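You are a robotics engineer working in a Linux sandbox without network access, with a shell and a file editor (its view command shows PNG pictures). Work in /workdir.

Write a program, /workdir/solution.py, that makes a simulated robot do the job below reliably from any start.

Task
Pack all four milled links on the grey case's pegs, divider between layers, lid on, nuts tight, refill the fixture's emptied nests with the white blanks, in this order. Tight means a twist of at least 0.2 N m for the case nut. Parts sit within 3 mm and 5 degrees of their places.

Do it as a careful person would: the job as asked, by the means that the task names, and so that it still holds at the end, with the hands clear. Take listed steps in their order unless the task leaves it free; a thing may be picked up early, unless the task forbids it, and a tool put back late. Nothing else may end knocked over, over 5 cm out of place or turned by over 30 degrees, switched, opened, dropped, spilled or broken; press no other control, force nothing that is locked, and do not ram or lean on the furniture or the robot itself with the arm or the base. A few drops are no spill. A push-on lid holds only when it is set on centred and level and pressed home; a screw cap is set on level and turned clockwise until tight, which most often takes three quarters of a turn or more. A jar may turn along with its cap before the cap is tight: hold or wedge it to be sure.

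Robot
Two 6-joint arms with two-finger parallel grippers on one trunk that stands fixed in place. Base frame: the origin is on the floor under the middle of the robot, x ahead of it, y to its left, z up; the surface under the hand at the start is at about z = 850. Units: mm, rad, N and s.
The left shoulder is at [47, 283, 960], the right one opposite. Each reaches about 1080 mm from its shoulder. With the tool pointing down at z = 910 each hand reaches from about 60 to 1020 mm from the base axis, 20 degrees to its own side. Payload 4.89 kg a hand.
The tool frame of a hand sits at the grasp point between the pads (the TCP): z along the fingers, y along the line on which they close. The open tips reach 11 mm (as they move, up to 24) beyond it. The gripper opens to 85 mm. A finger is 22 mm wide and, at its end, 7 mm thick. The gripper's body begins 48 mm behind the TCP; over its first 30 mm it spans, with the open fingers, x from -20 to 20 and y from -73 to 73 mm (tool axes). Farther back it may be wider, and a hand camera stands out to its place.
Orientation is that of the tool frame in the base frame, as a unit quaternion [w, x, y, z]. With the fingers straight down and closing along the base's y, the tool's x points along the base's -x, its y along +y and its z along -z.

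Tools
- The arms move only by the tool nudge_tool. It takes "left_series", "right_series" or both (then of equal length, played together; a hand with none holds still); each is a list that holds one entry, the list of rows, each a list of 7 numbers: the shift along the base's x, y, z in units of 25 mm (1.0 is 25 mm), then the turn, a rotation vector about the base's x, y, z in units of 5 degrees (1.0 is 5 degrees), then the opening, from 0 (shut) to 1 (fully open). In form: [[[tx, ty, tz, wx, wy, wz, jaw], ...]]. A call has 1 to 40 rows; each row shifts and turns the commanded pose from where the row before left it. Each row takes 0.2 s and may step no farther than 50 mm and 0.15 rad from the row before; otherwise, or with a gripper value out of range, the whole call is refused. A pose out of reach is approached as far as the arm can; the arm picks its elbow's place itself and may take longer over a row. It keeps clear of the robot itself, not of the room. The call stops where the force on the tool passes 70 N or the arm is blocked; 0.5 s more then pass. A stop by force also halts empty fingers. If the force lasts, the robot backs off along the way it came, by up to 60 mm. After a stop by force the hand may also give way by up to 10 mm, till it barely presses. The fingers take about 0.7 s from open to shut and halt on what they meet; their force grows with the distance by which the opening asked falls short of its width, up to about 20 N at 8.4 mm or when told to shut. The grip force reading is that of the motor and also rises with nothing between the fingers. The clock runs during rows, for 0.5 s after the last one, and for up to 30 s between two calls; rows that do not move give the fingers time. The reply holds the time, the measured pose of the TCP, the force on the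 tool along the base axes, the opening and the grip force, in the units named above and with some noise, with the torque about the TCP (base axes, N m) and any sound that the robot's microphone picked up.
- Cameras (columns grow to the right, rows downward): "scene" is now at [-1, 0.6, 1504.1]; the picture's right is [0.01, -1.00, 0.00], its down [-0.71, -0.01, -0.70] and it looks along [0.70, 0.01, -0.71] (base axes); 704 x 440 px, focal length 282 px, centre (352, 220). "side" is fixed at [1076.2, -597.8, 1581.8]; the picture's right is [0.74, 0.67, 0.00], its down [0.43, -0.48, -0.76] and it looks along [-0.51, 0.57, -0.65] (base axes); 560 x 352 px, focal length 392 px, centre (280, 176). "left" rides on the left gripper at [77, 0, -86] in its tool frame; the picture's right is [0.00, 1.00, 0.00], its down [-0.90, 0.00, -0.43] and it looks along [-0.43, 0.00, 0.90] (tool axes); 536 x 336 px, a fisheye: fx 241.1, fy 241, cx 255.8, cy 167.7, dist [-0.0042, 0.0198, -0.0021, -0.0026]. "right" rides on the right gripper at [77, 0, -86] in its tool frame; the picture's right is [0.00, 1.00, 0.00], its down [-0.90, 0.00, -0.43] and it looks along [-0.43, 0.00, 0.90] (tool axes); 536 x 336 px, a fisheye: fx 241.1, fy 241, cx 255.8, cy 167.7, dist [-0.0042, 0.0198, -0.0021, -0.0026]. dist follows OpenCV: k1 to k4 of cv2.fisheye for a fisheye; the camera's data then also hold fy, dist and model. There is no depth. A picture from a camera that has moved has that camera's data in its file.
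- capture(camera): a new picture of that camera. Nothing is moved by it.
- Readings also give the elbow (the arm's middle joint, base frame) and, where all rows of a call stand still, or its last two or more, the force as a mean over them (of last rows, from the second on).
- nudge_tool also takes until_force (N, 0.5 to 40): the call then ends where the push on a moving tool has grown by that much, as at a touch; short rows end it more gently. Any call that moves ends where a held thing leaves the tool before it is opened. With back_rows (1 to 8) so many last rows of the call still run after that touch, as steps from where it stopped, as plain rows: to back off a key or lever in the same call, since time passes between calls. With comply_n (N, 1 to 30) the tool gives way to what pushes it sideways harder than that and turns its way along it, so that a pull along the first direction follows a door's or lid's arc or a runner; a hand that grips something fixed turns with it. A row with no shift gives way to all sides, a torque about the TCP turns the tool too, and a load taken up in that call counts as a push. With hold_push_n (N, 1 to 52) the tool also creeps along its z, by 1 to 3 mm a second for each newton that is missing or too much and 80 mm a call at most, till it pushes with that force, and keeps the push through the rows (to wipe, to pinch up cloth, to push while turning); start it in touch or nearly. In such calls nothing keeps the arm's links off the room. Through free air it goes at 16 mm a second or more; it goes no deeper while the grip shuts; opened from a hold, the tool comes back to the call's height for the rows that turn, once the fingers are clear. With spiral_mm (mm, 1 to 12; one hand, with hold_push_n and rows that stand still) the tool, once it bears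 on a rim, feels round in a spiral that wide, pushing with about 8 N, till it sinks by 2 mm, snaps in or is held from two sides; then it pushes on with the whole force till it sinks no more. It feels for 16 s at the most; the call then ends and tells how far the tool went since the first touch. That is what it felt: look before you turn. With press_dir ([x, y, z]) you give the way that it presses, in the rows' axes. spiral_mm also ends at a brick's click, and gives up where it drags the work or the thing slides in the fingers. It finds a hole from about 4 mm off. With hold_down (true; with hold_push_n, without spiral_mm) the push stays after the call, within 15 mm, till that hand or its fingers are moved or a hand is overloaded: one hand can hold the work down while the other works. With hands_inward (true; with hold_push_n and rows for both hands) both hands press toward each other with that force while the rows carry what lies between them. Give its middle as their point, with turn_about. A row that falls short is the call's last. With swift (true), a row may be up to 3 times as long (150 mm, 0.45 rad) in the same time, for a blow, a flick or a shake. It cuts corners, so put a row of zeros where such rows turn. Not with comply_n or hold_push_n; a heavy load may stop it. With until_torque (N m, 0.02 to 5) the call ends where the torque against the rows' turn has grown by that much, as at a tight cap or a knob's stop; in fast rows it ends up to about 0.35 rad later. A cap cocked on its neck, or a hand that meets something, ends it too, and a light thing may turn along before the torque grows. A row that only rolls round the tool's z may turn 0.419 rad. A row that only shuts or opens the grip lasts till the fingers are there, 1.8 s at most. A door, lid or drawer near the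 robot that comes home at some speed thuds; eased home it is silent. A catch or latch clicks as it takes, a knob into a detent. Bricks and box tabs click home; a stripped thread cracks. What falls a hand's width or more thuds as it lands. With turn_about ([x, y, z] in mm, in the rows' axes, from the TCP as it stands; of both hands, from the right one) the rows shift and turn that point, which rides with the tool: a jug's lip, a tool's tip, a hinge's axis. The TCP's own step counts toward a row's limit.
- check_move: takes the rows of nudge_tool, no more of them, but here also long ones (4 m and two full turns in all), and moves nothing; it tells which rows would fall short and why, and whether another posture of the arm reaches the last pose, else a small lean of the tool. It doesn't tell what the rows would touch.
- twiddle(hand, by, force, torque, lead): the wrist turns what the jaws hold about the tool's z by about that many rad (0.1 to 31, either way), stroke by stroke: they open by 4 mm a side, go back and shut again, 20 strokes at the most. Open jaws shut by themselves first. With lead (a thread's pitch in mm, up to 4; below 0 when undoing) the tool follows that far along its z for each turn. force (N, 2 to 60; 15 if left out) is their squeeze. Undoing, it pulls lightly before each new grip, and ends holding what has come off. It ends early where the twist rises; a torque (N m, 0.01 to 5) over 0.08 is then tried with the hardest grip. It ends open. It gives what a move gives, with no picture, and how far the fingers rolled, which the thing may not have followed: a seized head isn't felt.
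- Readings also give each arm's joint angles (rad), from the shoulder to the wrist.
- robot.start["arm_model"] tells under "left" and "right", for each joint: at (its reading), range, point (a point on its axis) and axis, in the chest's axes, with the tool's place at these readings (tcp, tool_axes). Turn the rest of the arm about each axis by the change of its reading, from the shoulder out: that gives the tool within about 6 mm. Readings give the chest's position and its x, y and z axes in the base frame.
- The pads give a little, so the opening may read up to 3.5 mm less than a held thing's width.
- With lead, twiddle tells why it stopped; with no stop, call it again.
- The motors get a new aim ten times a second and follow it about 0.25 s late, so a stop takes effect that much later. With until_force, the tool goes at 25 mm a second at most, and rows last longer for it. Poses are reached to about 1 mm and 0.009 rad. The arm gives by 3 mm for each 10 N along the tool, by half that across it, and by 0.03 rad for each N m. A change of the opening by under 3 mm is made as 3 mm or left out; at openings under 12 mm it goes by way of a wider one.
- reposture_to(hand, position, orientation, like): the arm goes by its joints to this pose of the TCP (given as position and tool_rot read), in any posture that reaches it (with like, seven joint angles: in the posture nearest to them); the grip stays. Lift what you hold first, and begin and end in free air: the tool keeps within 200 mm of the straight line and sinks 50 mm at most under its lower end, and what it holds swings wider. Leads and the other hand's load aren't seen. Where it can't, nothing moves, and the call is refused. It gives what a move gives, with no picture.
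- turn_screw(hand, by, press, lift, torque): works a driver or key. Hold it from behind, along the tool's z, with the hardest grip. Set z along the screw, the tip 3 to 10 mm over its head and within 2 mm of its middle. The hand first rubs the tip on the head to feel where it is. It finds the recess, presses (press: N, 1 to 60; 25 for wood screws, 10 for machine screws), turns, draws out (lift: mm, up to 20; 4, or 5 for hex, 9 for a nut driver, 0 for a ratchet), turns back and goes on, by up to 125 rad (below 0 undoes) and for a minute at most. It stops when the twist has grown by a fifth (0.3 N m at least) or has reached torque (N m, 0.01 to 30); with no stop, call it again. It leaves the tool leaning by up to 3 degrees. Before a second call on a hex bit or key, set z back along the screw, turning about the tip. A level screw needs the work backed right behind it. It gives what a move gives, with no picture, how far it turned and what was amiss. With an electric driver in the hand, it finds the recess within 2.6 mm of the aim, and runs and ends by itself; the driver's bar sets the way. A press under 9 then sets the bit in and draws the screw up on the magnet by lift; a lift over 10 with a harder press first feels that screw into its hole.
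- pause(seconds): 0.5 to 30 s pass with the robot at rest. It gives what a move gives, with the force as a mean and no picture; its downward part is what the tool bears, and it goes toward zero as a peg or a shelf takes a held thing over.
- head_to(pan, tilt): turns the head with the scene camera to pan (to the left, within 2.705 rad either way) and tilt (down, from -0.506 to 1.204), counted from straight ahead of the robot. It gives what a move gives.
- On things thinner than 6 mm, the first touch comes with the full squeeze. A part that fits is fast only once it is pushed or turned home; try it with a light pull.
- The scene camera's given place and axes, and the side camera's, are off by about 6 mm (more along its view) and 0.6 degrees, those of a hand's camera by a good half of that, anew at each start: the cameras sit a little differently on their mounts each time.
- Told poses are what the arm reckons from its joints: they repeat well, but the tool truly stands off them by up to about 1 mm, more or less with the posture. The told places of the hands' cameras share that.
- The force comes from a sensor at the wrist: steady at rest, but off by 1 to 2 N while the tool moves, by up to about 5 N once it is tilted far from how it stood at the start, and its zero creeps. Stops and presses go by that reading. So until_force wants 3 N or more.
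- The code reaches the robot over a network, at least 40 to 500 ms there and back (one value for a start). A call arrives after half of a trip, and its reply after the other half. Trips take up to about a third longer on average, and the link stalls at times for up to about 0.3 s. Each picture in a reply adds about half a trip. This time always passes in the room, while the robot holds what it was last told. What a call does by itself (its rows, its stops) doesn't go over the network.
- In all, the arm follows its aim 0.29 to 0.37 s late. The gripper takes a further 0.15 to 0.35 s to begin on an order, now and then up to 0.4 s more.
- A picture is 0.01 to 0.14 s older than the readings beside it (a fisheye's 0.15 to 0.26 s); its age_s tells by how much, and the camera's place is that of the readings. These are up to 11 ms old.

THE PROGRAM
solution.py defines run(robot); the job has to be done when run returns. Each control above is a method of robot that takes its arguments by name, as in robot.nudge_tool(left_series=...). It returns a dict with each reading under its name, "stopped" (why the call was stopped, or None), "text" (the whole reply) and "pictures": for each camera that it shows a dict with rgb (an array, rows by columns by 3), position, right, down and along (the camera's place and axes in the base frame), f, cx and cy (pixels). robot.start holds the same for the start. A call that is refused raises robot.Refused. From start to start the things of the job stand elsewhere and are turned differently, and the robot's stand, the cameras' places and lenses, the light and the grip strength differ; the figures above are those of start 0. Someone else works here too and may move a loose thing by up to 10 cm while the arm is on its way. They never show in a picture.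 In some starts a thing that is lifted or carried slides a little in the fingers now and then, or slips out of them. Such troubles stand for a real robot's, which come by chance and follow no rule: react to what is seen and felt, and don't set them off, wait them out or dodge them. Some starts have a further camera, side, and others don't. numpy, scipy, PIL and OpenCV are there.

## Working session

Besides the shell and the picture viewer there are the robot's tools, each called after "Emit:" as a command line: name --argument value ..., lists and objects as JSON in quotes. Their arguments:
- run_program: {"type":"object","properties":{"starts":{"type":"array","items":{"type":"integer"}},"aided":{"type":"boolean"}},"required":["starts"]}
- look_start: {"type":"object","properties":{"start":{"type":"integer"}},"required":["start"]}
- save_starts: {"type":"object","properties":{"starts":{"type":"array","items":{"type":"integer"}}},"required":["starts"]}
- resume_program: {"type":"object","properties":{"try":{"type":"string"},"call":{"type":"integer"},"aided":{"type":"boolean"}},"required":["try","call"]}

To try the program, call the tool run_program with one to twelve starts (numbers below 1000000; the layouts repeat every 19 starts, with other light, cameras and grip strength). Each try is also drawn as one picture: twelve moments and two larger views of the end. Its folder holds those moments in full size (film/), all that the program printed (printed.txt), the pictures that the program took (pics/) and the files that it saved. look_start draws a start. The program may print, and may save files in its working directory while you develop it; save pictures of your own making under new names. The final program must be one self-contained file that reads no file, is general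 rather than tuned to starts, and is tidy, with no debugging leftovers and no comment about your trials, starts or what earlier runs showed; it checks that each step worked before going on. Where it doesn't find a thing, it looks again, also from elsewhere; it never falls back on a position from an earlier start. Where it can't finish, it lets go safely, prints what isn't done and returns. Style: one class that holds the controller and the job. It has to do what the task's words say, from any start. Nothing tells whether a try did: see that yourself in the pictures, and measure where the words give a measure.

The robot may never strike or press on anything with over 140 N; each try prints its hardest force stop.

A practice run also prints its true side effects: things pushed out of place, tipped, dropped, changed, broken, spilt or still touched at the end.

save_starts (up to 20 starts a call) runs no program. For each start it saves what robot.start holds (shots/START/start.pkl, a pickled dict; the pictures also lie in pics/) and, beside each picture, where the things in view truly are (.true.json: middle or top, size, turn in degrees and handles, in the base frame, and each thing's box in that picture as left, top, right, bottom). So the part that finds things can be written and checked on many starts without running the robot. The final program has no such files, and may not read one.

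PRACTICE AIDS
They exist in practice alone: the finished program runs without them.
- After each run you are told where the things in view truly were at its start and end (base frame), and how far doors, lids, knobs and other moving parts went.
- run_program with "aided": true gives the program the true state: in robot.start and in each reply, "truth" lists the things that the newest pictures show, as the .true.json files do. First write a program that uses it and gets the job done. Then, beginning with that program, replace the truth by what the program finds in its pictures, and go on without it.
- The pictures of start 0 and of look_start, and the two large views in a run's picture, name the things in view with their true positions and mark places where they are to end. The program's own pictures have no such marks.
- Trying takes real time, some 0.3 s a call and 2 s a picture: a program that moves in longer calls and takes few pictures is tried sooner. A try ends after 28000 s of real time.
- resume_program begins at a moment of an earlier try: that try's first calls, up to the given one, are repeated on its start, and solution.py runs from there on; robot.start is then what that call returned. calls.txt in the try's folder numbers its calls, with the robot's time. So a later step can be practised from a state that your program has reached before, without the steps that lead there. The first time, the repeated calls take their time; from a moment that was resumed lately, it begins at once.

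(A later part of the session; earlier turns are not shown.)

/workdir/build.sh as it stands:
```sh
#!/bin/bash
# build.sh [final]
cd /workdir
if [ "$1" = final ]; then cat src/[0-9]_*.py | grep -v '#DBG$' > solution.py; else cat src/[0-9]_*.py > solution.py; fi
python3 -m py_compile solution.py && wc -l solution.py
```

```bash
cd /workdir && cat src/5_handle* src/6_rescue*
```

```text
    # ------------------------------------------------------------------ picking

    @staticmethod
    def grasp_for(kind, lean, along=0.0):
        """The tool's pose in the frame of the part that it grips; along shifts it toward the camera's side."""
        lean = 0.0 if kind in NUTS else lean
        along += KNOB_Y - 1.5 if kind == "divider" else 0
        sine = np.sin(np.radians(lean))
        tips = tool_pose(-along - 8 * sine, 0, TIP_HEIGHT[kind] + 11 * sine, 0, lean)
        return frame(yaw=90 * (kind in PLATES)) @ tips @ frame(z=-tip_reach(GRIP_WIDTH[kind]))

    @staticmethod
    def facing(part, grasp, heading):
        """The part's pose, end for end if that brings the tool's yaw nearer to this heading."""
        return min((part, part @ frame(yaw=180)), key=lambda pose: abs(yaw_of(pose @ grasp) - heading))

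    def plan_grip(self, part, place):
        """The hand and grasp that best reach both the part and its place, and the reach that they have to spare."""
        plans = []
        for hand, lean, heading in itertools.product(place.hands, (LEAN, 32, 38), (25, -25)):
            grasp = self.grasp_for(place.kind, lean, place.along)
            start = self.facing(part, grasp, heading) @ grasp
            end = self.facing(place.seat(), grasp, place.heading[hand]) @ grasp
            spare = min(self.spare_reach(hand, shifted(tool, z=z)) for tool in (start, end) for z in (0, 45))
            merit = (min(spare, 25) - 0.5 * (lean - LEAN) + 0.002 * SIDE[hand] * (start[1, 3] + end[1, 3])
                     - 0.001 * abs(yaw_of(start) - yaw_of(end)) - 30 * self.near_guard(hand, shifted(start, z=72)))
            plans.append(SimpleNamespace(hand=hand, grasp=grasp, tool=start, spare=spare, merit=merit))
        return max(plans, key=lambda plan: plan.merit)

    def roomy_yaw(self, nut, others):
        """The turn of the fingers that keeps them clear of the case and of these other nuts."""
        def room(yaw):
            line = carried(frame(*nut[:3, 3], yaw), box_corners((0,), np.linspace(-58, 58, 13), (0,)))[:, None, :2]
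            walls = carried(self.case, MODELS["case"][:, POINT])[:, :2]
            gaps = [np.linalg.norm(line[3:-3] - other[:2, 3], axis=2).min() - 25 for other in others]
            return min(12, np.linalg.norm(line - walls, axis=2).min() - 15, *gaps)
        return max((0, 30, -30, 60, -60, 90), key=room)

    def pick_loose(self, part, place):
        """Picks up the part that was seen about here, and tells with which hand; None if it is not there."""
        kind, close = place.kind, False
        freedom = ON_UNKNOWN_LEVEL if kind == "link" else ON_BENCH
        for _ in range(6):
            if close:
                if self.move(plan.hand, shifted(plan.tool, z=30), step=5.0, still=1, until_force=6):
                    self.move(plan.hand, shifted(self.aim[plan.hand], z=15), still=2)
            else:
                plan = self.plan_grip(part, place)
                if plan.spare < 0:
                    return None
                if freedom == ON_BENCH:
                    part = shifted(part, z=self.bench[plan.hand] - part[2, 3])
                self.travel(plan.hand, self.raised(plan.hand, shifted(plan.tool, z=72)), FULL_OPENING)
            results = self.search(self.look(plan.hand), kind, part, 130, freedom=freedom, count=20 if kind == "nut" else 8)
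            poses = sorted((found.pose for found in results if found.support > 0.75 and self.is_loose(kind, found.pose)),
                           key=lambda pose: apart(pose, part))
            trace("  pick look", plan.hand, close, *map(show, results))  #DBG
            if not poses and not close:
                return None
            if not poses:
                close = False
                continue
            seen = frame(*poses[0][:3, 3], self.roomy_yaw(poses[0], poses[1:])) if kind == "nut" else poses[0]
            seen = self.facing(seen, plan.grasp, yaw_of(plan.tool))
            if close and apart(seen, part) < 5:
                self.pick(plan.hand, kind, seen, plan.grasp)
                return plan.hand
            close, part, plan.tool = apart(seen, part) < 25, seen, seen @ plan.grasp
        return None

    def pick(self, hand, kind, part, grasp, leeway=5.0, room=12.0):
        """Closes the fingers on the part, at most leeway higher than planned, and lifts it a little."""
        tool, over, opening = part @ grasp, approach(part @ grasp), GRIP_WIDTH[kind] + room
        self.move(hand, shifted(over, z=max(0.0, (self.aim[hand] - over)[2, 3])), opening=opening, step=20, still=2)
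        self.move(hand, over, tool, step=5.0, until_force=5.0)
        short = np.linalg.norm((self.pose(hand) - tool)[:3, 3])
        if short < leeway:
            self.set_opening(hand, 0)
        trace("  grip", hand, kind, show(tool), "short", round(short, 1), "width", self.width(hand), self.readings[hand + "_grasp_force"], self.readings[hand + "_wrist_force"])  #DBG
        for view in self.overviews:
            view.disturbed.append((kind, part))
        if short < leeway and -4 < self.width(hand) - GRIP_WIDTH[kind] < leeway / 2:
            grip = np.linalg.inv(self.pose(hand)) @ part
            centring = carried(grip, carried(grasp, (0, 0, tip_reach(GRIP_WIDTH[kind]))))[1]
            self.held[hand], self.lost_at = SimpleNamespace(kind=kind, grip=shifted(grip, y=-centring)), None
            if not self.move(hand, shifted(self.aim[hand], z=24), step=5.0, until_force=12):
                return
        self.lost_at = part
        self.failed_grips.append(SimpleNamespace(part=part, tool=tool))
        self.let_go(hand, opening)
        raise RuntimeError(f"the fingers did not get hold of the {kind}")

    def let_go(self, hand, opening, rise=45.0):
        self.held[hand] = None
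        self.set_opening(hand, opening)
        self.move(hand, shifted(self.aim[hand], z=rise), step=15)

    def measure_grip(self, hand):
        """Measures how the held part sits in the fingers, and returns the view of what lies around it."""
        held, view = self.held[hand], self.look(hand)
        guess, pads, nut = view.tool @ held.grip, view.tool @ frame(z=18), held.kind == "nut"
        slides = [shifted(pads @ turn((0, pitch, 0)) @ np.linalg.inv(pads) @ guess, z=-slide)
                  for slide in (0, 4, 8, 12) for pitch in ((0,) if nut else (0, 8, -8))]
        fits = [self.fit([view], held.kind, slid, SLID_DOWN if nut else IN_HAND) for slid in slides]
        found = max(fits, key=lambda fit: fit.support + 0.1 * (fit is fits[0]))
        change = six_of(np.linalg.inv(guess) @ found.pose)
        trace("  held", show(found), "change", change.round(2), [round(f.support, 2) for f in fits])  #DBG
        if held.kind not in PLATES and np.abs(change[2:5]).max() < (1.5 if nut else 2.5):
            found = self.fit([view], held.kind, guess, NOT_TIPPED)  # glare on a small part feigns a slight tilt
            trace("  held level", show(found), "change", six_of(np.linalg.inv(guess) @ found.pose).round(2))  #DBG
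        if found.support > 0.6:
            held.grip = np.linalg.inv(view.tool) @ found.pose
        return self.without(view, self.part_solids(held.kind, view.tool @ held.grip))

    # ------------------------------------------------------------------ placing

    def tool_for(self, hand, seat, heading):
        """The tool's pose with the held part at this seat."""
        grasp = np.linalg.inv(self.held[hand].grip)
        if self.held[hand].kind == "nut":
            seat = frame(*seat[:3, 3], heading - yaw_of(grasp))
        return self.facing(seat, grasp, heading) @ grasp

    def line_up(self, hand, place):
        """Measures the held part and its place in one picture, from beside the place or else from higher up."""
        (x, y), height = place.view_from
        for farther in (0, 0, 70, 0):
            seat = place.seat()
            tool = self.tool_for(hand, seat, place.heading[hand])
            aside = carried(frame(yaw=yaw_of(tool)), (x + farther, y, 0))
            self.travel(hand, shifted(tool, *aside[:2], self.bench[hand] + height + farther - seat[2, 3]))
            if place.measure(self.measure_grip(hand)) and apart(place.seat(), seat) < 15:
                trace("  seat", show(place.seat()))  #DBG
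                return self.tool_for(hand, place.seat(), place.heading[hand])
        raise RuntimeError(f"the place of the {place.kind} could not be measured")

    def insert(self, hand, tool, place, probes):
        """Lowers the held part into its place; where it lands on an edge, tries a little to the side."""
        self.move(hand, shifted(tool, z=self.aim[hand][2, 3] - tool[2, 3]), step=30)
        if self.lower(hand, self.aim[hand][2, 3] - tool[2, 3] - place.entry - 7, step=5.0):
            self.move(hand, shifted(self.aim[hand], z=10))
            return False
        for x, y in probes:
            self.settle(hand, shifted(tool, x * place.play, y * place.play, place.entry + 2), 0.45 * place.play)
            touched = self.lower(hand, place.entry + 7)
            short = self.pose(hand)[2, 3] - tool[2, 3]
            trace("  probe", x, y, "short", round(short, 2), "off", (self.pose(hand)[:2, 3] - tool[:2, 3]).round(2), self.readings[hand + "_wrist_force"], self.readings[hand + "_torque"])  #DBG
            if 1.5 < short < place.guided:
                self.lower(hand, short + 5, force=10.0)
                short = self.pose(hand)[2, 3] - tool[2, 3]
                trace("  pushed", round(short, 2))  #DBG
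            if touched and short < min(3.5, 0.6 * place.guided):
                return True
            self.move(hand, shifted(self.aim[hand], z=place.entry + 4 - short), step=6.0)
            if not touched:
                break
        return False

    def put(self, hand, place):
        """Sets the held part into its place and makes sure that it sits there."""
        rounds = (PROBES[first:first + place.tries] for first in range(0, len(PROBES), place.tries))
        if not any(self.insert(hand, self.line_up(hand, place), place, probes) for probes in rounds):
            raise RuntimeError(f"the {place.kind} did not go into its place")
        self.let_go(hand, GRIP_WIDTH[place.kind] + place.release, place.view_from[1] + self.bench[hand] - place.seat()[2, 3])
        self.move(hand, opening=FULL_OPENING, still=3)
        if not (self.sits(self.look(hand), place) or self.sits(self.look_over(place.seat(), 190, hand), place)):
            self.lost_at = place.seat()
            raise RuntimeError(f"the {place.kind} does not sit in its place")

    def sits(self, view, place):
        """Whether the part is seen in its place. A white blank, felt to go in, may be lost in the fixture's glare."""
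        place.check(view)
        found = self.fit([view], place.kind, place.seat(), NOT_TIPPED if place.kind == "nut" else IN_HAND)
        trace("  placed", show(found), six_of(np.linalg.inv(place.seat()) @ found.pose).round(2))  #DBG
        if place.kind == "blank" and found.support < 0.8:
            return True
        return found.support > 0.6 and coincide(found.pose, place.seat(), 2.8)

    # ------------------------------------------------------------------ parts that have gone astray

    def retake(self, old):
        """Takes an overview again and leaves clear only what has changed, or where the hands have been."""
        self.travel(old.hand, old.tool, FULL_OPENING)
        view, around = self.look(old.hand), np.ones((5, 5), np.uint8)
        before = old.image * np.median((view.image[view.clear] + 1) / (old.image[view.clear] + 1), axis=0)
        before = before.astype(np.float32)
        excess = np.maximum(view.image - cv2.dilate(before, around), cv2.erode(before, around) - view.image)
        changed = ndimage.binary_opening(excess.max(axis=2) > 10 + 0.06 * before.mean(axis=2), np.ones((2, 2)))
        untouched = self.without(view, [solid for part in old.disturbed for solid in self.part_solids(*part)]).clear
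        view.clear &= ndimage.maximum_filter(changed | view.clear & ~untouched, 13)
        view.centre = old.centre
        cv2.imwrite(f"fresh{self.shots}.png", (view.lens["rgb"] * (0.3 + 0.7 * view.clear[..., None]))[..., ::-1].astype(np.uint8))  #DBG
        return view

    def views_for_search(self):
        """Yields the first overviews anew, beginning where the part was lost, and then plain views of that place."""
        lost = self.lost_at[:2, 3]
        for old in sorted(self.first_views, key=lambda view: np.linalg.norm(view.centre - lost)):
            yield self.retake(old)
        for offset in ((0, 0), (90, 0), (0, 130), (0, -130)):
            view = self.look_over(frame(*lost + offset, BENCH_Z), 280)
            view.centre = lost + offset
            yield view

    def brass_spots(self, views, centre, reach, heights):
        """The points around centre at which all these views show a lump of brass, the clearest first."""
        offsets = np.arange(-reach, reach, 2.0)
        points = np.stack(np.meshgrid(centre[0] + offsets, centre[1] + offsets, heights, indexing="ij"), axis=-1)
        scores = []
        for view in views:
            size = int(22 * view.lens["f"] / (view.camera[2, 3] - BENCH_Z)) | 1
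            brass = cv2.GaussianBlur(brassiness(view.image) * view.clear, (size, size), size / 3)
            scores.append(ndimage.map_coordinates(brass, np.moveaxis(self.project(view, points), -1, 0)[::-1], order=1))
        score = np.prod(scores, axis=0) ** (1 / len(views))
        peaks = (score == ndimage.maximum_filter(score, 11)) & (score > 0.25)
        trace("   brass", [(p.round(0), round(s, 2)) for s, p in sorted(zip(score[peaks], points[peaks]), key=lambda a: -a[0])[:4]])  #DBG
        return points[peaks][np.argsort(-score[peaks])]

    def fallen_poses(self, view, kind, centre, reach):
        """Matches of a bar or plate around centre, at all the heights at which it can rest."""
        return [found for height in (0, 14, 28, 46, 78, 96)
                for found in self.search(view, kind, frame(*centre, BENCH_Z + height), reach, freedom=FALLEN)]

    def leads(self, kind):
        """Yields points of the bench where the lost part may lie, each with the overviews that show it there."""
        yield self.lost_at[:2, 3], []
        for view in self.views_for_search():
            if kind == "nut":
                points = self.brass_spots([view], view.centre, 330, [BENCH_Z + 30])
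            else:
                results = self.ranked(found for found in self.fallen_poses(view, kind, view.centre, 280)
                                      if found.seen > 0.5 and found.support > 0.7 and self.is_loose(kind, found.pose)
                                      and -15 < found.pose[2, 3] - BENCH_Z < FIXTURE_TOP + 20)
                trace("  fallen", *map(show, results[:5]))  #DBG
                points = [found.pose[:3, 3] for found in results]
            for point in points[:3]:
                yield point[:2], [view]

    def inspect(self, place, kind, point, overviews):
        """Measures from two sides the lost part that may lie about this point; None if it is not there."""
        hand = self.nearer_hand(frame(*point))
        target = frame(*point, self.depths(hand, np.array([(*point, 0.0)]), self.blocks(), 15.0, 50.0)[0])
        views = [self.look_over(target, 190, hand, aside) for aside in ((-5, -40), (-55, 40))]
        if apart(target, place.seat()) < 130:
            place.measure(views[1])
        if kind == "nut":
            spots = self.brass_spots(views + overviews, point, 70, BENCH_Z + np.arange(0, 120, 2.0))[:2]
            postures = [("nut", 0, 0, 11), ("nut upside down", 0, 0, 5)]
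            postures += [(*posture, yaw, 12) for posture in (("nut", 38), ("nut on edge", 0)) for yaw in range(0, 360, 20)]
            guesses = [(posture, frame(*spot, yaw) @ turn((0, tilt, 0)) @ frame(z=-middle))
                       for spot in spots for posture, tilt, yaw, middle in postures]
        else:
            guesses = [(kind, found.pose) for view in views for found in self.fallen_poses(view, kind, point, 70)]
        results = []
        for posture, guess in guesses:
            found = self.fit(views, posture, guess, FALLEN)
            failures = sum(np.linalg.norm((found.pose - failed.part)[:3, 3]) < 6 for failed in self.failed_grips)
            tipped = np.linalg.norm(six_of(np.linalg.inv(guess) @ found.pose)[3:])
            found.merit = found.support - 0.005 * tipped - 0.04 * failures
            if found.merit > (0.8 if kind == "bar on edge" else 0.62) and found.seen > 0.25:
                results.append(found)
        results.sort(key=lambda found: -found.merit)
        trace("  inspect", point.round(0), *[show(f) + "%.2f" % f.merit + "R" * bool(self.rests(hand, f)) + "N" * self.is_new(f) + "L" * any(self.looks_right(view, f) for view in views) for f in self.ranked(results)[:4]])  #DBG
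        for found in results:
            alike = kind == "nut" or any(self.looks_right(view, found) for view in views)
            if alike and self.is_loose(kind, found.pose) and self.rests(hand, found) and self.is_new(found):
                return found
        return None

    def rests(self, hand, found):
        """Whether a match lies as a real part would: neither sunk into the things around nor floating over them."""
        (length, width, height), spread = SIZE[found.kind], np.linspace(-0.4, 0.4, 7)
        core = carried(found.pose, box_corners(length * spread, width * spread, (height / 2,)))
        hull = np.vstack(self.part_solids(found.kind, found.pose))
        return (np.mean(self.depths(hand, core, self.blocks()) > 4) < 0.5
                and self.depths(hand, hull, self.obstacles(), LOOSE_TOP, 8).max() > -10)

    def is_new(self, found):
        """Whether the first overviews do not show the same edges there, or a part has since been taken from there."""
        if any(np.linalg.norm((found.pose - pose)[:3, 3]) < 25 for _, pose in self.first_views[0].disturbed):
            return True
        fits = (self.fit([view], found.kind, found.pose, (2, 2, 2, 1, 1, 1), (2.5, 1.5)) for view in self.first_views)
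        return all(fit.seen < 0.5 or fit.support < 0.9 * found.support for fit in fits)

    @staticmethod
    def rescue_grips(found):
        """Yields ways to grip a fallen part, each as its pose and a grasp. A rolled bar can be held across its corners."""
        kind, bar = found.kind, SIZE[found.kind][0] == SIZE["link"][0]
        roll = np.degrees(np.arcsin(found.pose[2, 1]))
        for back in (0, roll / 2, roll) if kind in BARS and abs(roll) > 8 else (0,):
            part = found.pose @ frame(z=8) @ turn((-back, 0, 0)) @ frame(z=-8 - abs(back) / 8)
            for yaw, lean, along in itertools.product(range(0, 360, 20 if kind in ROUND else 180), (LEAN, 0, 38),
                                                      (0, 8, -8, 18, -18, 35, -35) if bar else (0,)):
                yield SimpleNamespace(part=part, grasp=frame(yaw=yaw) @ LinkPacker.grasp_for(kind, lean, along),
                                      merit=-0.1 * abs(along) - 0.15 * abs(back))

    def plan_rescue(self, found):
        """The grip on a fallen part that is within reach, keeps clear of things and is unlike those that failed."""
        blocks, plans = self.blocks(), []
        for room in (10, 5):
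            solids = self.gripper_solids(GRIP_WIDTH[found.kind] + room) + [CAMERA_BODY]
            body = np.vstack([(solid[:, None] + solid).reshape(-1, 3) / 2 for solid in solids])
            for hand, plan in ((hand, plan) for hand in HANDS for plan in self.rescue_grips(found)):
                plan.hand, plan.room, tool = hand, room, plan.part @ plan.grasp
                spare = min(self.spare_reach(hand, pose) for pose in (tool, approach(tool)))
                if spare < 4 or abs(yaw_of(tool)) > 135 or self.near_guard(hand, approach(tool)):
                    continue
                swept = np.vstack([carried(pose, body) for pose in (tool, approach(tool))])
                blocked = max(0.0, self.depths(hand, swept, blocks, margin=1.5).max())
                likeness = sum(1 / (1 + np.sum((six_of(np.linalg.inv(failed.tool) @ tool) / 20) ** 2))
                               for failed in self.failed_grips)
                plan.merit += (min(spare, 20) - blocked - 15 * likeness + 0.8 * room - 0.01 * abs(yaw_of(tool))
                               - 0.02 * tilt_of(tool) + 2 * (hand == self.nearer_hand(found.pose)))
                plan.note = (show(tool), room, round(float(blocked), 1))  #DBG
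                plans.append(plan)
        return max(plans, key=lambda plan: plan.merit, default=None)

    def seize(self, found):
        """Picks up a fallen part, and tells with which hand; None if no grip is within reach."""
        for nest in NESTS:
            if found.kind in BARS and coincide(found.pose, self.nests[nest] @ frame(yaw=90), 4.0):
                return self.fetch_from_nest(nest, found.kind)
        plan = self.plan_rescue(found)
        trace("  seize", show(found), plan and (plan.hand, round(plan.merit, 1), plan.note))  #DBG
        if plan:
            over = self.raised(plan.hand, approach(plan.part @ plan.grasp))
            self.travel(plan.hand, self.within_reach(plan.hand, over), FULL_OPENING)
            self.pick(plan.hand, found.kind, plan.part, plan.grasp, leeway=9.0, room=plan.room)
        return plan and plan.hand

    def set_aside(self, hand):
        """Lays the held part down on a free spot; a bar on edge so that it tips flat."""
        kind, grasp = self.held[hand].kind, np.linalg.inv(self.held[hand].grip)
        heading = frame(yaw=90 * SIDE[hand])
        posture = heading if kind == "nut on edge" else heading @ frame(yaw=-yaw_of(grasp))
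        for x, y in self.free_spots:
            tool = frame(x, y, self.bench[hand]) @ turn((0, 42 * (kind == "bar on edge"), 0)) @ posture @ grasp
            self.travel(hand, shifted(tool, z=35))
            self.lower(hand, 50)
            trace("  laid", kind, x, y, round((self.pose(hand) - tool)[2, 3], 1))  #DBG
            if (self.pose(hand) - tool)[2, 3] < 13:
                break
        self.held[hand], self.laid_at = None, shifted(heading, x, y, self.bench[hand])
        self.set_opening(hand, GRIP_WIDTH[kind] + 10)
        self.move(hand, self.aim[hand] @ frame(z=-35), step=10)

    def turn_up(self, hand, kind):
        """Brings the part that was laid down right way up, gripping it anew for each quarter turn."""
        while kind in QUARTER_TURNED:
            length, _, height = SIZE[kind]
            tips = tool_pose(min(length / 2, 42 - length / 2) - 9.5, 0, max(0, height - 42) + 6.5, 0, -32)
            grasp = tips @ frame(z=-tip_reach(GRIP_WIDTH[kind]))
            self.travel(hand, shifted(self.laid_at @ grasp, z=45), GRIP_WIDTH[kind] + 20)
            self.pick(hand, kind, self.laid_at, grasp, room=20.0)
            kind, held = QUARTER_TURNED[kind], self.held[hand]
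            held.kind, held.grip = kind, held.grip @ frame(z=height / 2) @ turn((0, -90, 0)) @ frame(z=-length / 2)
            self.set_aside(hand)

    def lies_pocket_down(self, hand):
        """Whether the link that was laid down shows its smooth side; brings its pose up to date."""
        view = self.look_over(self.laid_at, 190, hand)
        results = self.search(view, "link", self.laid_at, 60, freedom=ON_BENCH)
        if not results:
            return False
        self.laid_at = self.facing(results[0].pose, frame(), 90 * SIDE[hand])
        across = np.arange(-11.0, 12.0)
        shades = np.log([self.colours(view, self.laid_at, box_corners(np.arange(-14, 15, 2), (y,), (16,))).mean()
                         for y in across])
        trace("  pocket", show(results[0]), np.std(shades - np.polyval(np.polyfit(across, shades, 1), across)).round(3))  #DBG
        return np.std(shades - np.polyval(np.polyfit(across, shades, 1), across)) < 0.02

    def rescue(self, place):
        """Lays a lost part on a free spot, right way up, and tells True; False if it has fallen into its place."""
        kinds = (place.kind, "bar on edge") if place.kind in BARS else (place.kind,)
        for found in filter(None, (self.inspect(place, kind, *lead) for kind in kinds for lead in self.leads(kind))):
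            if found.kind == place.kind != "nut" and coincide(found.pose, place.seat(), 2.8):
                return False
            hand = self.seize(found)
            if hand:
                self.set_aside(hand)
                self.turn_up(hand, found.kind)
                if place.kind == "link" and self.lies_pocket_down(hand):
                    self.turn_up(hand, "link upside down")
                return True
        self.lost_at = None
        raise RuntimeError(f"the lost {place.kind} was not found")
```

```bash
cd /workdir && cat src/7_nuts* src/8_job*; cat mk3.sh exp3.py exp5.py
```

```text
    # ------------------------------------------------------------------ tightening

    def roll(self, hand, degrees, opening, step=23.0, still=0, **options):
        """Sets the opening and then rolls the tool about its own axis, clockwise for a positive angle."""
        self.jaw[hand] = opening / FULL_OPENING
        count = int(np.ceil(abs(degrees) / step))
        axis, advance = self.aim[hand][:3, 2], NUT_PITCH * degrees / 360
        turning = [*map(float, np.r_[axis * advance / 25, axis * degrees / 5] / count), self.jaw[hand]]
        resting = [0.0] * 6 + [self.jaw[hand]]
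        rows = [resting] + [turning] * count + [resting] * still
        self.readings.update(self.robot.nudge_tool(**{hand + "_series": [rows]}, **options))
        stopped = self.readings["stopped"]
        self.aim[hand] = self.pose(hand) if stopped else self.aim[hand] @ frame(z=advance, yaw=degrees)
        trace("   roll", round(degrees), round(yaw_of(self.pose(hand)), 1), self.width(hand), self.readings[hand + "_grasp_force"], self.readings[hand + "_torque"][2], (stopped or "")[:18], [(t["centre"][2], t.get("yaw")) for t in self.readings.get("truth", []) if t["name"] == "case nut" and np.hypot(*(t["centre"] - self.pose(hand)[:3, 3])[:2]) < 20])  #DBG
        return stopped

    def hold_case(self, hand, end):
        """Presses shut fingers on the lid, at the corner farthest from the nut that is to be turned."""
        outward = SIDE[hand] * np.sign(self.case[1, 1])
        corner = carried(self.case, (-end * 58, outward * 42, CASE_RIM + 4))
        tool = tool_pose(*corner, 90 * SIDE[hand], 42) @ frame(11, 0, -tip_reach(0))
        self.parked.discard(hand)
        self.fly(hand, shifted(tool, y=70 * SIDE[hand], z=80), 0)
        self.move(hand, shifted(tool, z=12), step=25)
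        if not self.lower(hand, 18) or abs(self.pose(hand)[2, 3] - tool[2, 3]) > 5:
            raise RuntimeError("the second hand did not find the lid")
        self.move(hand, still=5, hold_push_n=12, press_dir=[0, 0, -1], hold_down=True)
        trace("  holding", show(tool), show(self.pose(hand)), self.readings[hand + "_wrist_force"])  #DBG

    def release_case(self, hand):
        self.move(hand, shifted(self.pose(hand), z=25), shifted(self.pose(hand), y=70 * SIDE[hand], z=80), step=25)
        self.park(hand)

    def run_down(self, hand):
        """Turns the nut in long strokes until it meets the lid, and tells whether it did."""
        for _ in range(12):
            self.roll(hand, yaw_of(self.aim[hand]) - 125, NUT_OPENING)
            seated = self.roll(hand, 250, 0, until_torque=0.15)
            if seated or self.width(hand) < GRIP_WIDTH["nut"] - 5:
                return bool(seated)
        return False

    def pull_tight(self, hand):
        """Turns the nut slowly up to a safe margin over the twist asked, or as far as the fingers hold."""
        for torque in (1.7 * TIGHT, 1.7 * TIGHT, 1.2 * TIGHT, 1.05 * TIGHT):
            self.roll(hand, yaw_of(self.aim[hand]) - 40.5, NUT_OPENING)
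            self.set_opening(hand, 0)
            trace("  try torque", round(torque, 2))  #DBG
            if "torque" in (self.roll(hand, 48, 0, step=1.25, until_torque=torque) or ""):
                return True
        return False

    def tighten(self, hand, end):
        """Runs down and tightens the nut on this end's stud while the other hand holds the case."""
        other, seat = HANDS[hand == "left"], self.case @ frame(end * STUD_X, 0, CASE_RIM + 4)
        self.travel(hand, shifted(tool_pose(*seat[:3, 3], 90 * SIDE[hand]), z=60), NUT_OPENING)
        self.lower(hand, 60 - 3.5 - tip_reach(GRIP_WIDTH["nut"]), step=5.0)
        try:
            self.hold_case(other, end)
            return self.run_down(hand) and self.pull_tight(hand)
        finally:
            self.let_go(hand, NUT_OPENING)
            self.release_case(other)

    def nut_height(self, hand, end):
        """How high over the lid the nut is seen on this end's stud; None where it is not seen there."""
        self.travel(hand, tool_pose(*carried(self.case, (end * STUD_X, 0, 105)), 90 * SIDE[hand]), FULL_OPENING)
        view = self.look(hand)
        self.measure_case(view, "closed case")
        seat = self.case @ frame(end * STUD_X, 0, CASE_RIM + 4)
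        found = max((self.fit([view], "nut", shifted(seat, z=z), SLID_DOWN) for z in (0, 5)),
                    key=lambda fit: fit.support)
        trace("  tight nut", show(found), six_of(np.linalg.inv(seat) @ found.pose).round(2))  #DBG
        return found.pose[2, 3] - seat[2, 3] if found.support > 0.55 else None

    # ------------------------------------------------------------------ the places of the parts

    def measure_case(self, view, kind="case"):
        found = self.find_near(view, kind, self.case)
        if found:
            self.case = found.pose
        return bool(found)

    def measure_divider(self, view):
        if not self.measure_case(view):
            return False
        seat = self.case @ frame(z=CASE_FLOOR + 16)
        found = self.fit([view], "divider", seat, (2, 2, 0.5, 0.1, 0.1, 1), (3.5, 2.5, 1.5, 1.5))
        trace("  divider in case", show(found), six_of(np.linalg.inv(self.case) @ found.pose).round(2))  #DBG
        if found.support > 0.6:
            self.divider_in_case = np.linalg.inv(self.case) @ found.pose
        return True

    def measure_nest(self, view, nest):
        found = self.find_near(view, nest, self.nests[nest])
        if found:
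            self.nests[nest] = found.pose
        return bool(found)

    def place(self, kind, seat, **details):
        """What there is to know about setting a part down.

        seat gives the part's pose at its place, measure brings that up to date from a view, and check does so
        once the part is there. view_from is where the part is held for that view: a shift in the heading's axes
        and a height above the bench. The part may first touch at entry above its seat, is held by its guides
        from guided on, and has play to all sides. After so many tries the grip is measured anew, as a touch may
        shift it. The fingers open by release to let go.
        """
        place = SimpleNamespace(kind=kind, seat=seat, hands=HANDS, heading={"left": 90, "right": -90}, along=0.0,
                                measure=self.measure_case, view_from=((50, 0), 76), play=1.0, tries=4, release=10)
        vars(place).update(details)
        vars(place).setdefault("check", place.measure)
        return place

    def link_place(self, layer, end):
        def seat():
            floor = self.divider_in_case @ frame(z=SIZE["divider"][2]) if layer else frame(z=CASE_FLOOR)
            return self.case @ floor @ frame(end * PEG_X, 0, 0, 90)
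        return self.place("link", seat, measure=self.measure_divider if layer else self.measure_case,
                          view_from=((25, 0), 80), entry=PEG_HEIGHT + 1, guided=PEG_HEIGHT - 1.5, release=5)

    def divider_place(self):
        return self.place("divider", lambda: self.case @ frame(z=CASE_FLOOR + 16), entry=CASE_RIM - 20, guided=8, tries=1)

    def lid_place(self):
        return self.place("lid", lambda: self.case @ frame(z=CASE_RIM), check=lambda view: self.measure_case(view, "closed case"),
                          view_from=((60, 0), 72), entry=STUD_TOP - CASE_RIM, guided=14.5, play=0.7)

    def nut_place(self, end):
        return self.place("nut", lambda: self.case @ frame(end * STUD_X, 0, STUD_TOP - NUT_DROP),
                          hands=HANDS if end > 0 else ("left",),
                          measure=lambda view: self.measure_case(view, "closed case"), view_from=((35, 0), 76),
                          entry=NUT_DROP, guided=4.5, play=0.8)

    def nest_place(self, nest):
        heading, along = NEST_GRIP[nest]
        return self.place("blank", lambda: self.nests[nest] @ frame(yaw=90), hands=("left",), heading={"left": heading},
                          along=along, measure=lambda view: self.measure_nest(view, nest), view_from=((0, heading), 115),
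                          entry=NEST_WALL, guided=11, play=0.6, release=6)

    # ------------------------------------------------------------------ the job

    def fetch_loose(self, place):
        for hint in itertools.chain([] if self.laid_at is None else [self.laid_at], self.hints(place.kind)):
            hand = self.pick_loose(hint, place)
            if hand:
                return hand
        self.lost_at = place.seat()
        raise RuntimeError(f"no loose {place.kind} was found")

    def fetch_from_nest(self, nest, kind="link"):
        heading, along = NEST_GRIP[nest]
        grasps = [self.grasp_for(kind, lean, along) for lean in (LEAN, 32, 38)]
        part = self.nests[nest] @ frame(yaw=heading)
        grasp = max(grasps, key=lambda grasp: min(25, self.spare_reach("left", shifted(part @ grasp, z=45))))
        self.travel("left", shifted(part @ grasp, z=45), FULL_OPENING)
        if not self.measure_nest(self.look("left"), nest):
            raise RuntimeError(f"the {nest} could not be measured")
        self.pick("left", kind, self.nests[nest] @ frame(yaw=heading), grasp)
        return "left"

    def persist(self, attempts, action, *arguments):
        """Tries the action again after each setback, so many times at most, and returns its result."""
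        for _ in range(attempts):
            try:
                return action(*arguments)
            except RuntimeError as setback:
                print(f"Setback: {setback}.")
                trace("!!!!! SETBACK", setback, "call", self.robot.n, show(self.lost_at))  #DBG
        raise RuntimeError("too many setbacks")

    def bring(self, place, nest):
        """One attempt to bring a part to its place, from whatever state the attempt before left it in."""
        for hand in HANDS:
            if self.held[hand]:
                self.set_aside(hand)
        if self.lost_at is None or self.rescue(place):
            place.hand = self.fetch_from_nest(nest) if nest and self.laid_at is None else self.fetch_loose(place)
            self.put(place.hand, place)

    def transfer(self, place, nest=None):
        """Brings a part to its place, from a nest or from where it lies loose."""
        trace("=====", place.kind, nest, self.readings["t"], "call", self.robot.n)  #DBG
        self.persist(14, self.bring, place, nest)
        self.placed.append(place)
        self.lost_at, self.laid_at, self.failed_grips = None, None, []

    def fasten(self, end):
        """Sets a nut on this end's stud and tightens it."""
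        place = self.nut_place(end)
        self.transfer(place)
        for _ in range(4):
            tight = self.persist(3, self.tighten, place.hand, end)
            height = self.persist(3, self.nut_height, place.hand, end)
            if tight and (height is None or height < 2):
                return
            if height is None:
                self.lost_at = self.placed.pop().seat()
                self.transfer(place)
        raise RuntimeError("a nut did not get tight")

    def get_ready(self):
        """Checks the cameras, and finds the case, the nests and some free spots to lay things on."""
        self.first_views = [self.survey(*lookout) for lookout in LOOKOUTS[:2]]
        for hand in HANDS[::-1]:
            self.calibrate(hand)
        self.first_views += [self.survey(*lookout) for lookout in LOOKOUTS[2:4]]
        self.case = self.find_fixed("case")
        nest = self.find_fixed("right nest")
        self.nests = {"right nest": nest, "left nest": nest @ frame(y=NEST_PITCH)}
        self.first_views.append(self.survey(*carried(nest, (30, NEST_PITCH - 100, 0))[:2]))
        spots = [(nest[0, 3] - APRON, y) for y in (0, 120, -120)]
        self.free_spots = sorted(spots, key=lambda spot: round(self.clutter(spot), 2))
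        trace("  spots", [(np.round(s), round(self.clutter(s), 4)) for s in self.free_spots])  #DBG

    def work(self):
        steps = [
            ("finding the case and the fixture", lambda: self.persist(3, self.get_ready)),
            ("the first link", lambda: self.transfer(self.link_place(0, 1))),
            ("the second link", lambda: self.transfer(self.link_place(0, -1))),
            ("the divider", lambda: self.transfer(self.divider_place())),
            ("the third link", lambda: self.transfer(self.link_place(1, 1), "right nest")),
            ("the fourth link", lambda: self.transfer(self.link_place(1, -1), "left nest")),
            ("the lid", lambda: self.transfer(self.lid_place())),
            ("the far nut", lambda: self.fasten(1)),
            ("the near nut", lambda: self.fasten(-1)),
            ("the right blank", lambda: self.transfer(self.nest_place("right nest"))),
            ("the left blank", lambda: self.transfer(self.nest_place("left nest"))),
        ]
        steps = steps[getattr(self, "skip", 0):]  #DBG
        try:
            while steps:
                steps[0][1]()
                steps.pop(0)
                trace("STATE", {k: v for k, v in vars(self).items() if k in ("bench", "parked")}, "call", self.robot.n); dump(self, len(steps))  #DBG
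            print("The job is done.")
            trace("DONE", self.readings["t"])  #DBG
        except (RuntimeError, self.robot.Refused) as failure:
            print(f"Stopped: {failure}. Not done: {', '.join(name for name, _ in steps)}.")
            trace("!!!!! STOPPED", failure)  #DBG
        self.withdraw()

    def withdraw(self):
        """Lays down what is still held and takes both hands clear of the work."""
        for hand in sorted(HANDS, key=lambda hand: not self.held[hand]):
            try:
                if self.held[hand]:
                    self.set_aside(hand)
                self.park(hand)
            except (RuntimeError, self.robot.Refused) as failure:
                print(f"The {hand} hand could not be taken clear: {failure}.")


def run(robot):
    robot = Counted(robot)  #DBG
    LinkPacker(robot).work()
class Counted:  #DBG
    def __init__(s, r): s.r = r; s.n = 0; s.start = r.start; s.Refused = r.Refused  #DBG
    def __getattr__(s, k):  #DBG
        def call(**a):  #DBG
            s.n += 1; r = getattr(s.r, k)(**a)  #DBG
            for line in r.get("text", "").splitlines():  #DBG
                if "sound" in line or "heard" in line or "microphone" in line: trace("   SOUND call", s.n, line[:200])  #DBG
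            return r  #DBG
        return call  #DBG
def dump(P, left):  #DBG
    import pickle; pickle.dump(dict({k: v for k, v in vars(P).items() if k not in ("robot", "readings", "overviews", "first_views")}, placed=[(p.kind, p.seat()) for p in P.placed], firsts=[(v.shot, v.centre) for v in P.first_views], disturbed=P.first_views[0].disturbed, call=P.robot.n), open(f"state{11 - left}.pkl", "wb"))  #DBG
#!/bin/bash
cd /workdir; ./build.sh; echo "SEED, SHARE = $1, ${2:-0.6}" >> solution.py; cat exp3.py >> solution.py; python3 -m py_compile solution.py

class Dropper(Counted):
    P = None; countdown = None; drops = 0
    def nudge_tool(s, **a):
        P = s.P; hand = "left" if "left_series" in a else "right"; rows = a[hand + "_series"][0]; held = P.held[hand]
        real = Counted.__getattr__(s, "nudge_tool")
        if not held or s.countdown is None or held.kind not in (*BARS, *PLATES, "nut") or P.lost_at is not None: return real(**a)
        if s.countdown >= len(rows):
            s.countdown -= len(rows); return real(**a)
        k, s.countdown = s.countdown, (int(s.rng.integers(3, 11)) if s.rng.random() < 0.15 else None); wide = min(1.0, (GRIP_WIDTH[held.kind] + 9) / 85)
        first = [r[:6] + [r[6] if i < k else wide] for i, r in enumerate(rows[:k + 3] + [[0.0] * 7] * 3)][:40]
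        real(**{hand + "_series": [first]})
        r = dict(real(**{hand + "_series": [[[0.0] * 7] * 2]}))
        t = Counted.__getattr__(s, "capture")(camera=hand); P.shots += 1; at = np.array(r[hand + "_position"])
        trace("DROPPED", held.kind, at, r[hand + "_gripper_width"], [(t["centre"], t.get("yaw"), t.get("tilt")) for t in t.get("truth", []) if held.kind in t["name"] and "case" != t["name"][-4:] and "alum" not in t["name"] and np.hypot(*(t["centre"] - at)[:2]) < 200])
        if r[hand + "_gripper_width"] > 5 and rows[k + 3:]: return real(**{**a, hand + "_series": [rows[k + 3:]]})
        r["stopped"] = "the thing left the tool" if r[hand + "_gripper_width"] <= 5 else None
        return r
class Stressed(LinkPacker):
    def transfer(self, place, nest=None):
        rng = self.robot.rng
        self.robot.countdown = None if rng.random() > SHARE else int(rng.integers(3, 11))
        return super().transfer(place, nest)
def run(robot):
    R = Dropper(robot); R.P = Stressed(R); R.rng = np.random.default_rng(int(abs(robot.start["left_position"][0]) * 10) + SEED)
    R.P.work()
def work(self):
    try:
        self.persist(3, self.get_ready); dump(self, 10)
    except RuntimeError as e: print("FAILED ready", e); return
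    for k, (end, nest) in enumerate(((1, "right nest"), (-1, "left nest"))):
        try:
            self.persist = lambda n, *a: LinkPacker.persist(self, 7, *a)
            self.transfer(self.link_place(0, end), nest); print("OK", nest)
        except RuntimeError as e:
            print("FAILED", nest); self.lost_at, self.laid_at, self.failed_grips = None, None, []
        dump(self, 9 - k)
    self.withdraw()
Stressed.work = work
```

```bash
cd /workdir && rm -rf src_v23 && cp -r src src_v23 && ./build.sh && cat rl.sh lg.sh && ls runs | tail -5
```

```text
1476 solution.py
#!/bin/bash
# rescue log: rl.sh run [from] [to]
sed -n "/${2:-=====}/,/${3:-ZZZ}/p" /workdir/runs/$1/log.txt | sed -E 's/stopped in row.*as was asked.*/TOUCH/; s/\[np.float.*//; s/ hol [0-9.]+ seen/ seen/g; s/ dbt [0-9.]+//g; s/np.float64//g' | awk '/^   picture/{p=p" "$2; next} {if(p!=""){print "    pics" p; p=""}; print}' | grep -E "=====|DROP|SETBACK|inspect|seize|  grip|laid|SOUND|pocket|pics|STOP${4}" | cut -c1-${W:-210}
#!/bin/bash
# lg.sh run [pattern] [width]
sed 's/stopped in row.*as was asked.*/TOUCH/' /workdir/runs/$1/log.txt | grep -v "^STATE" | grep -E "${2:-.}" | cut -c1-${3:-200}
023_start2
023_start3
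023_start4
023_start6
023_start8
```

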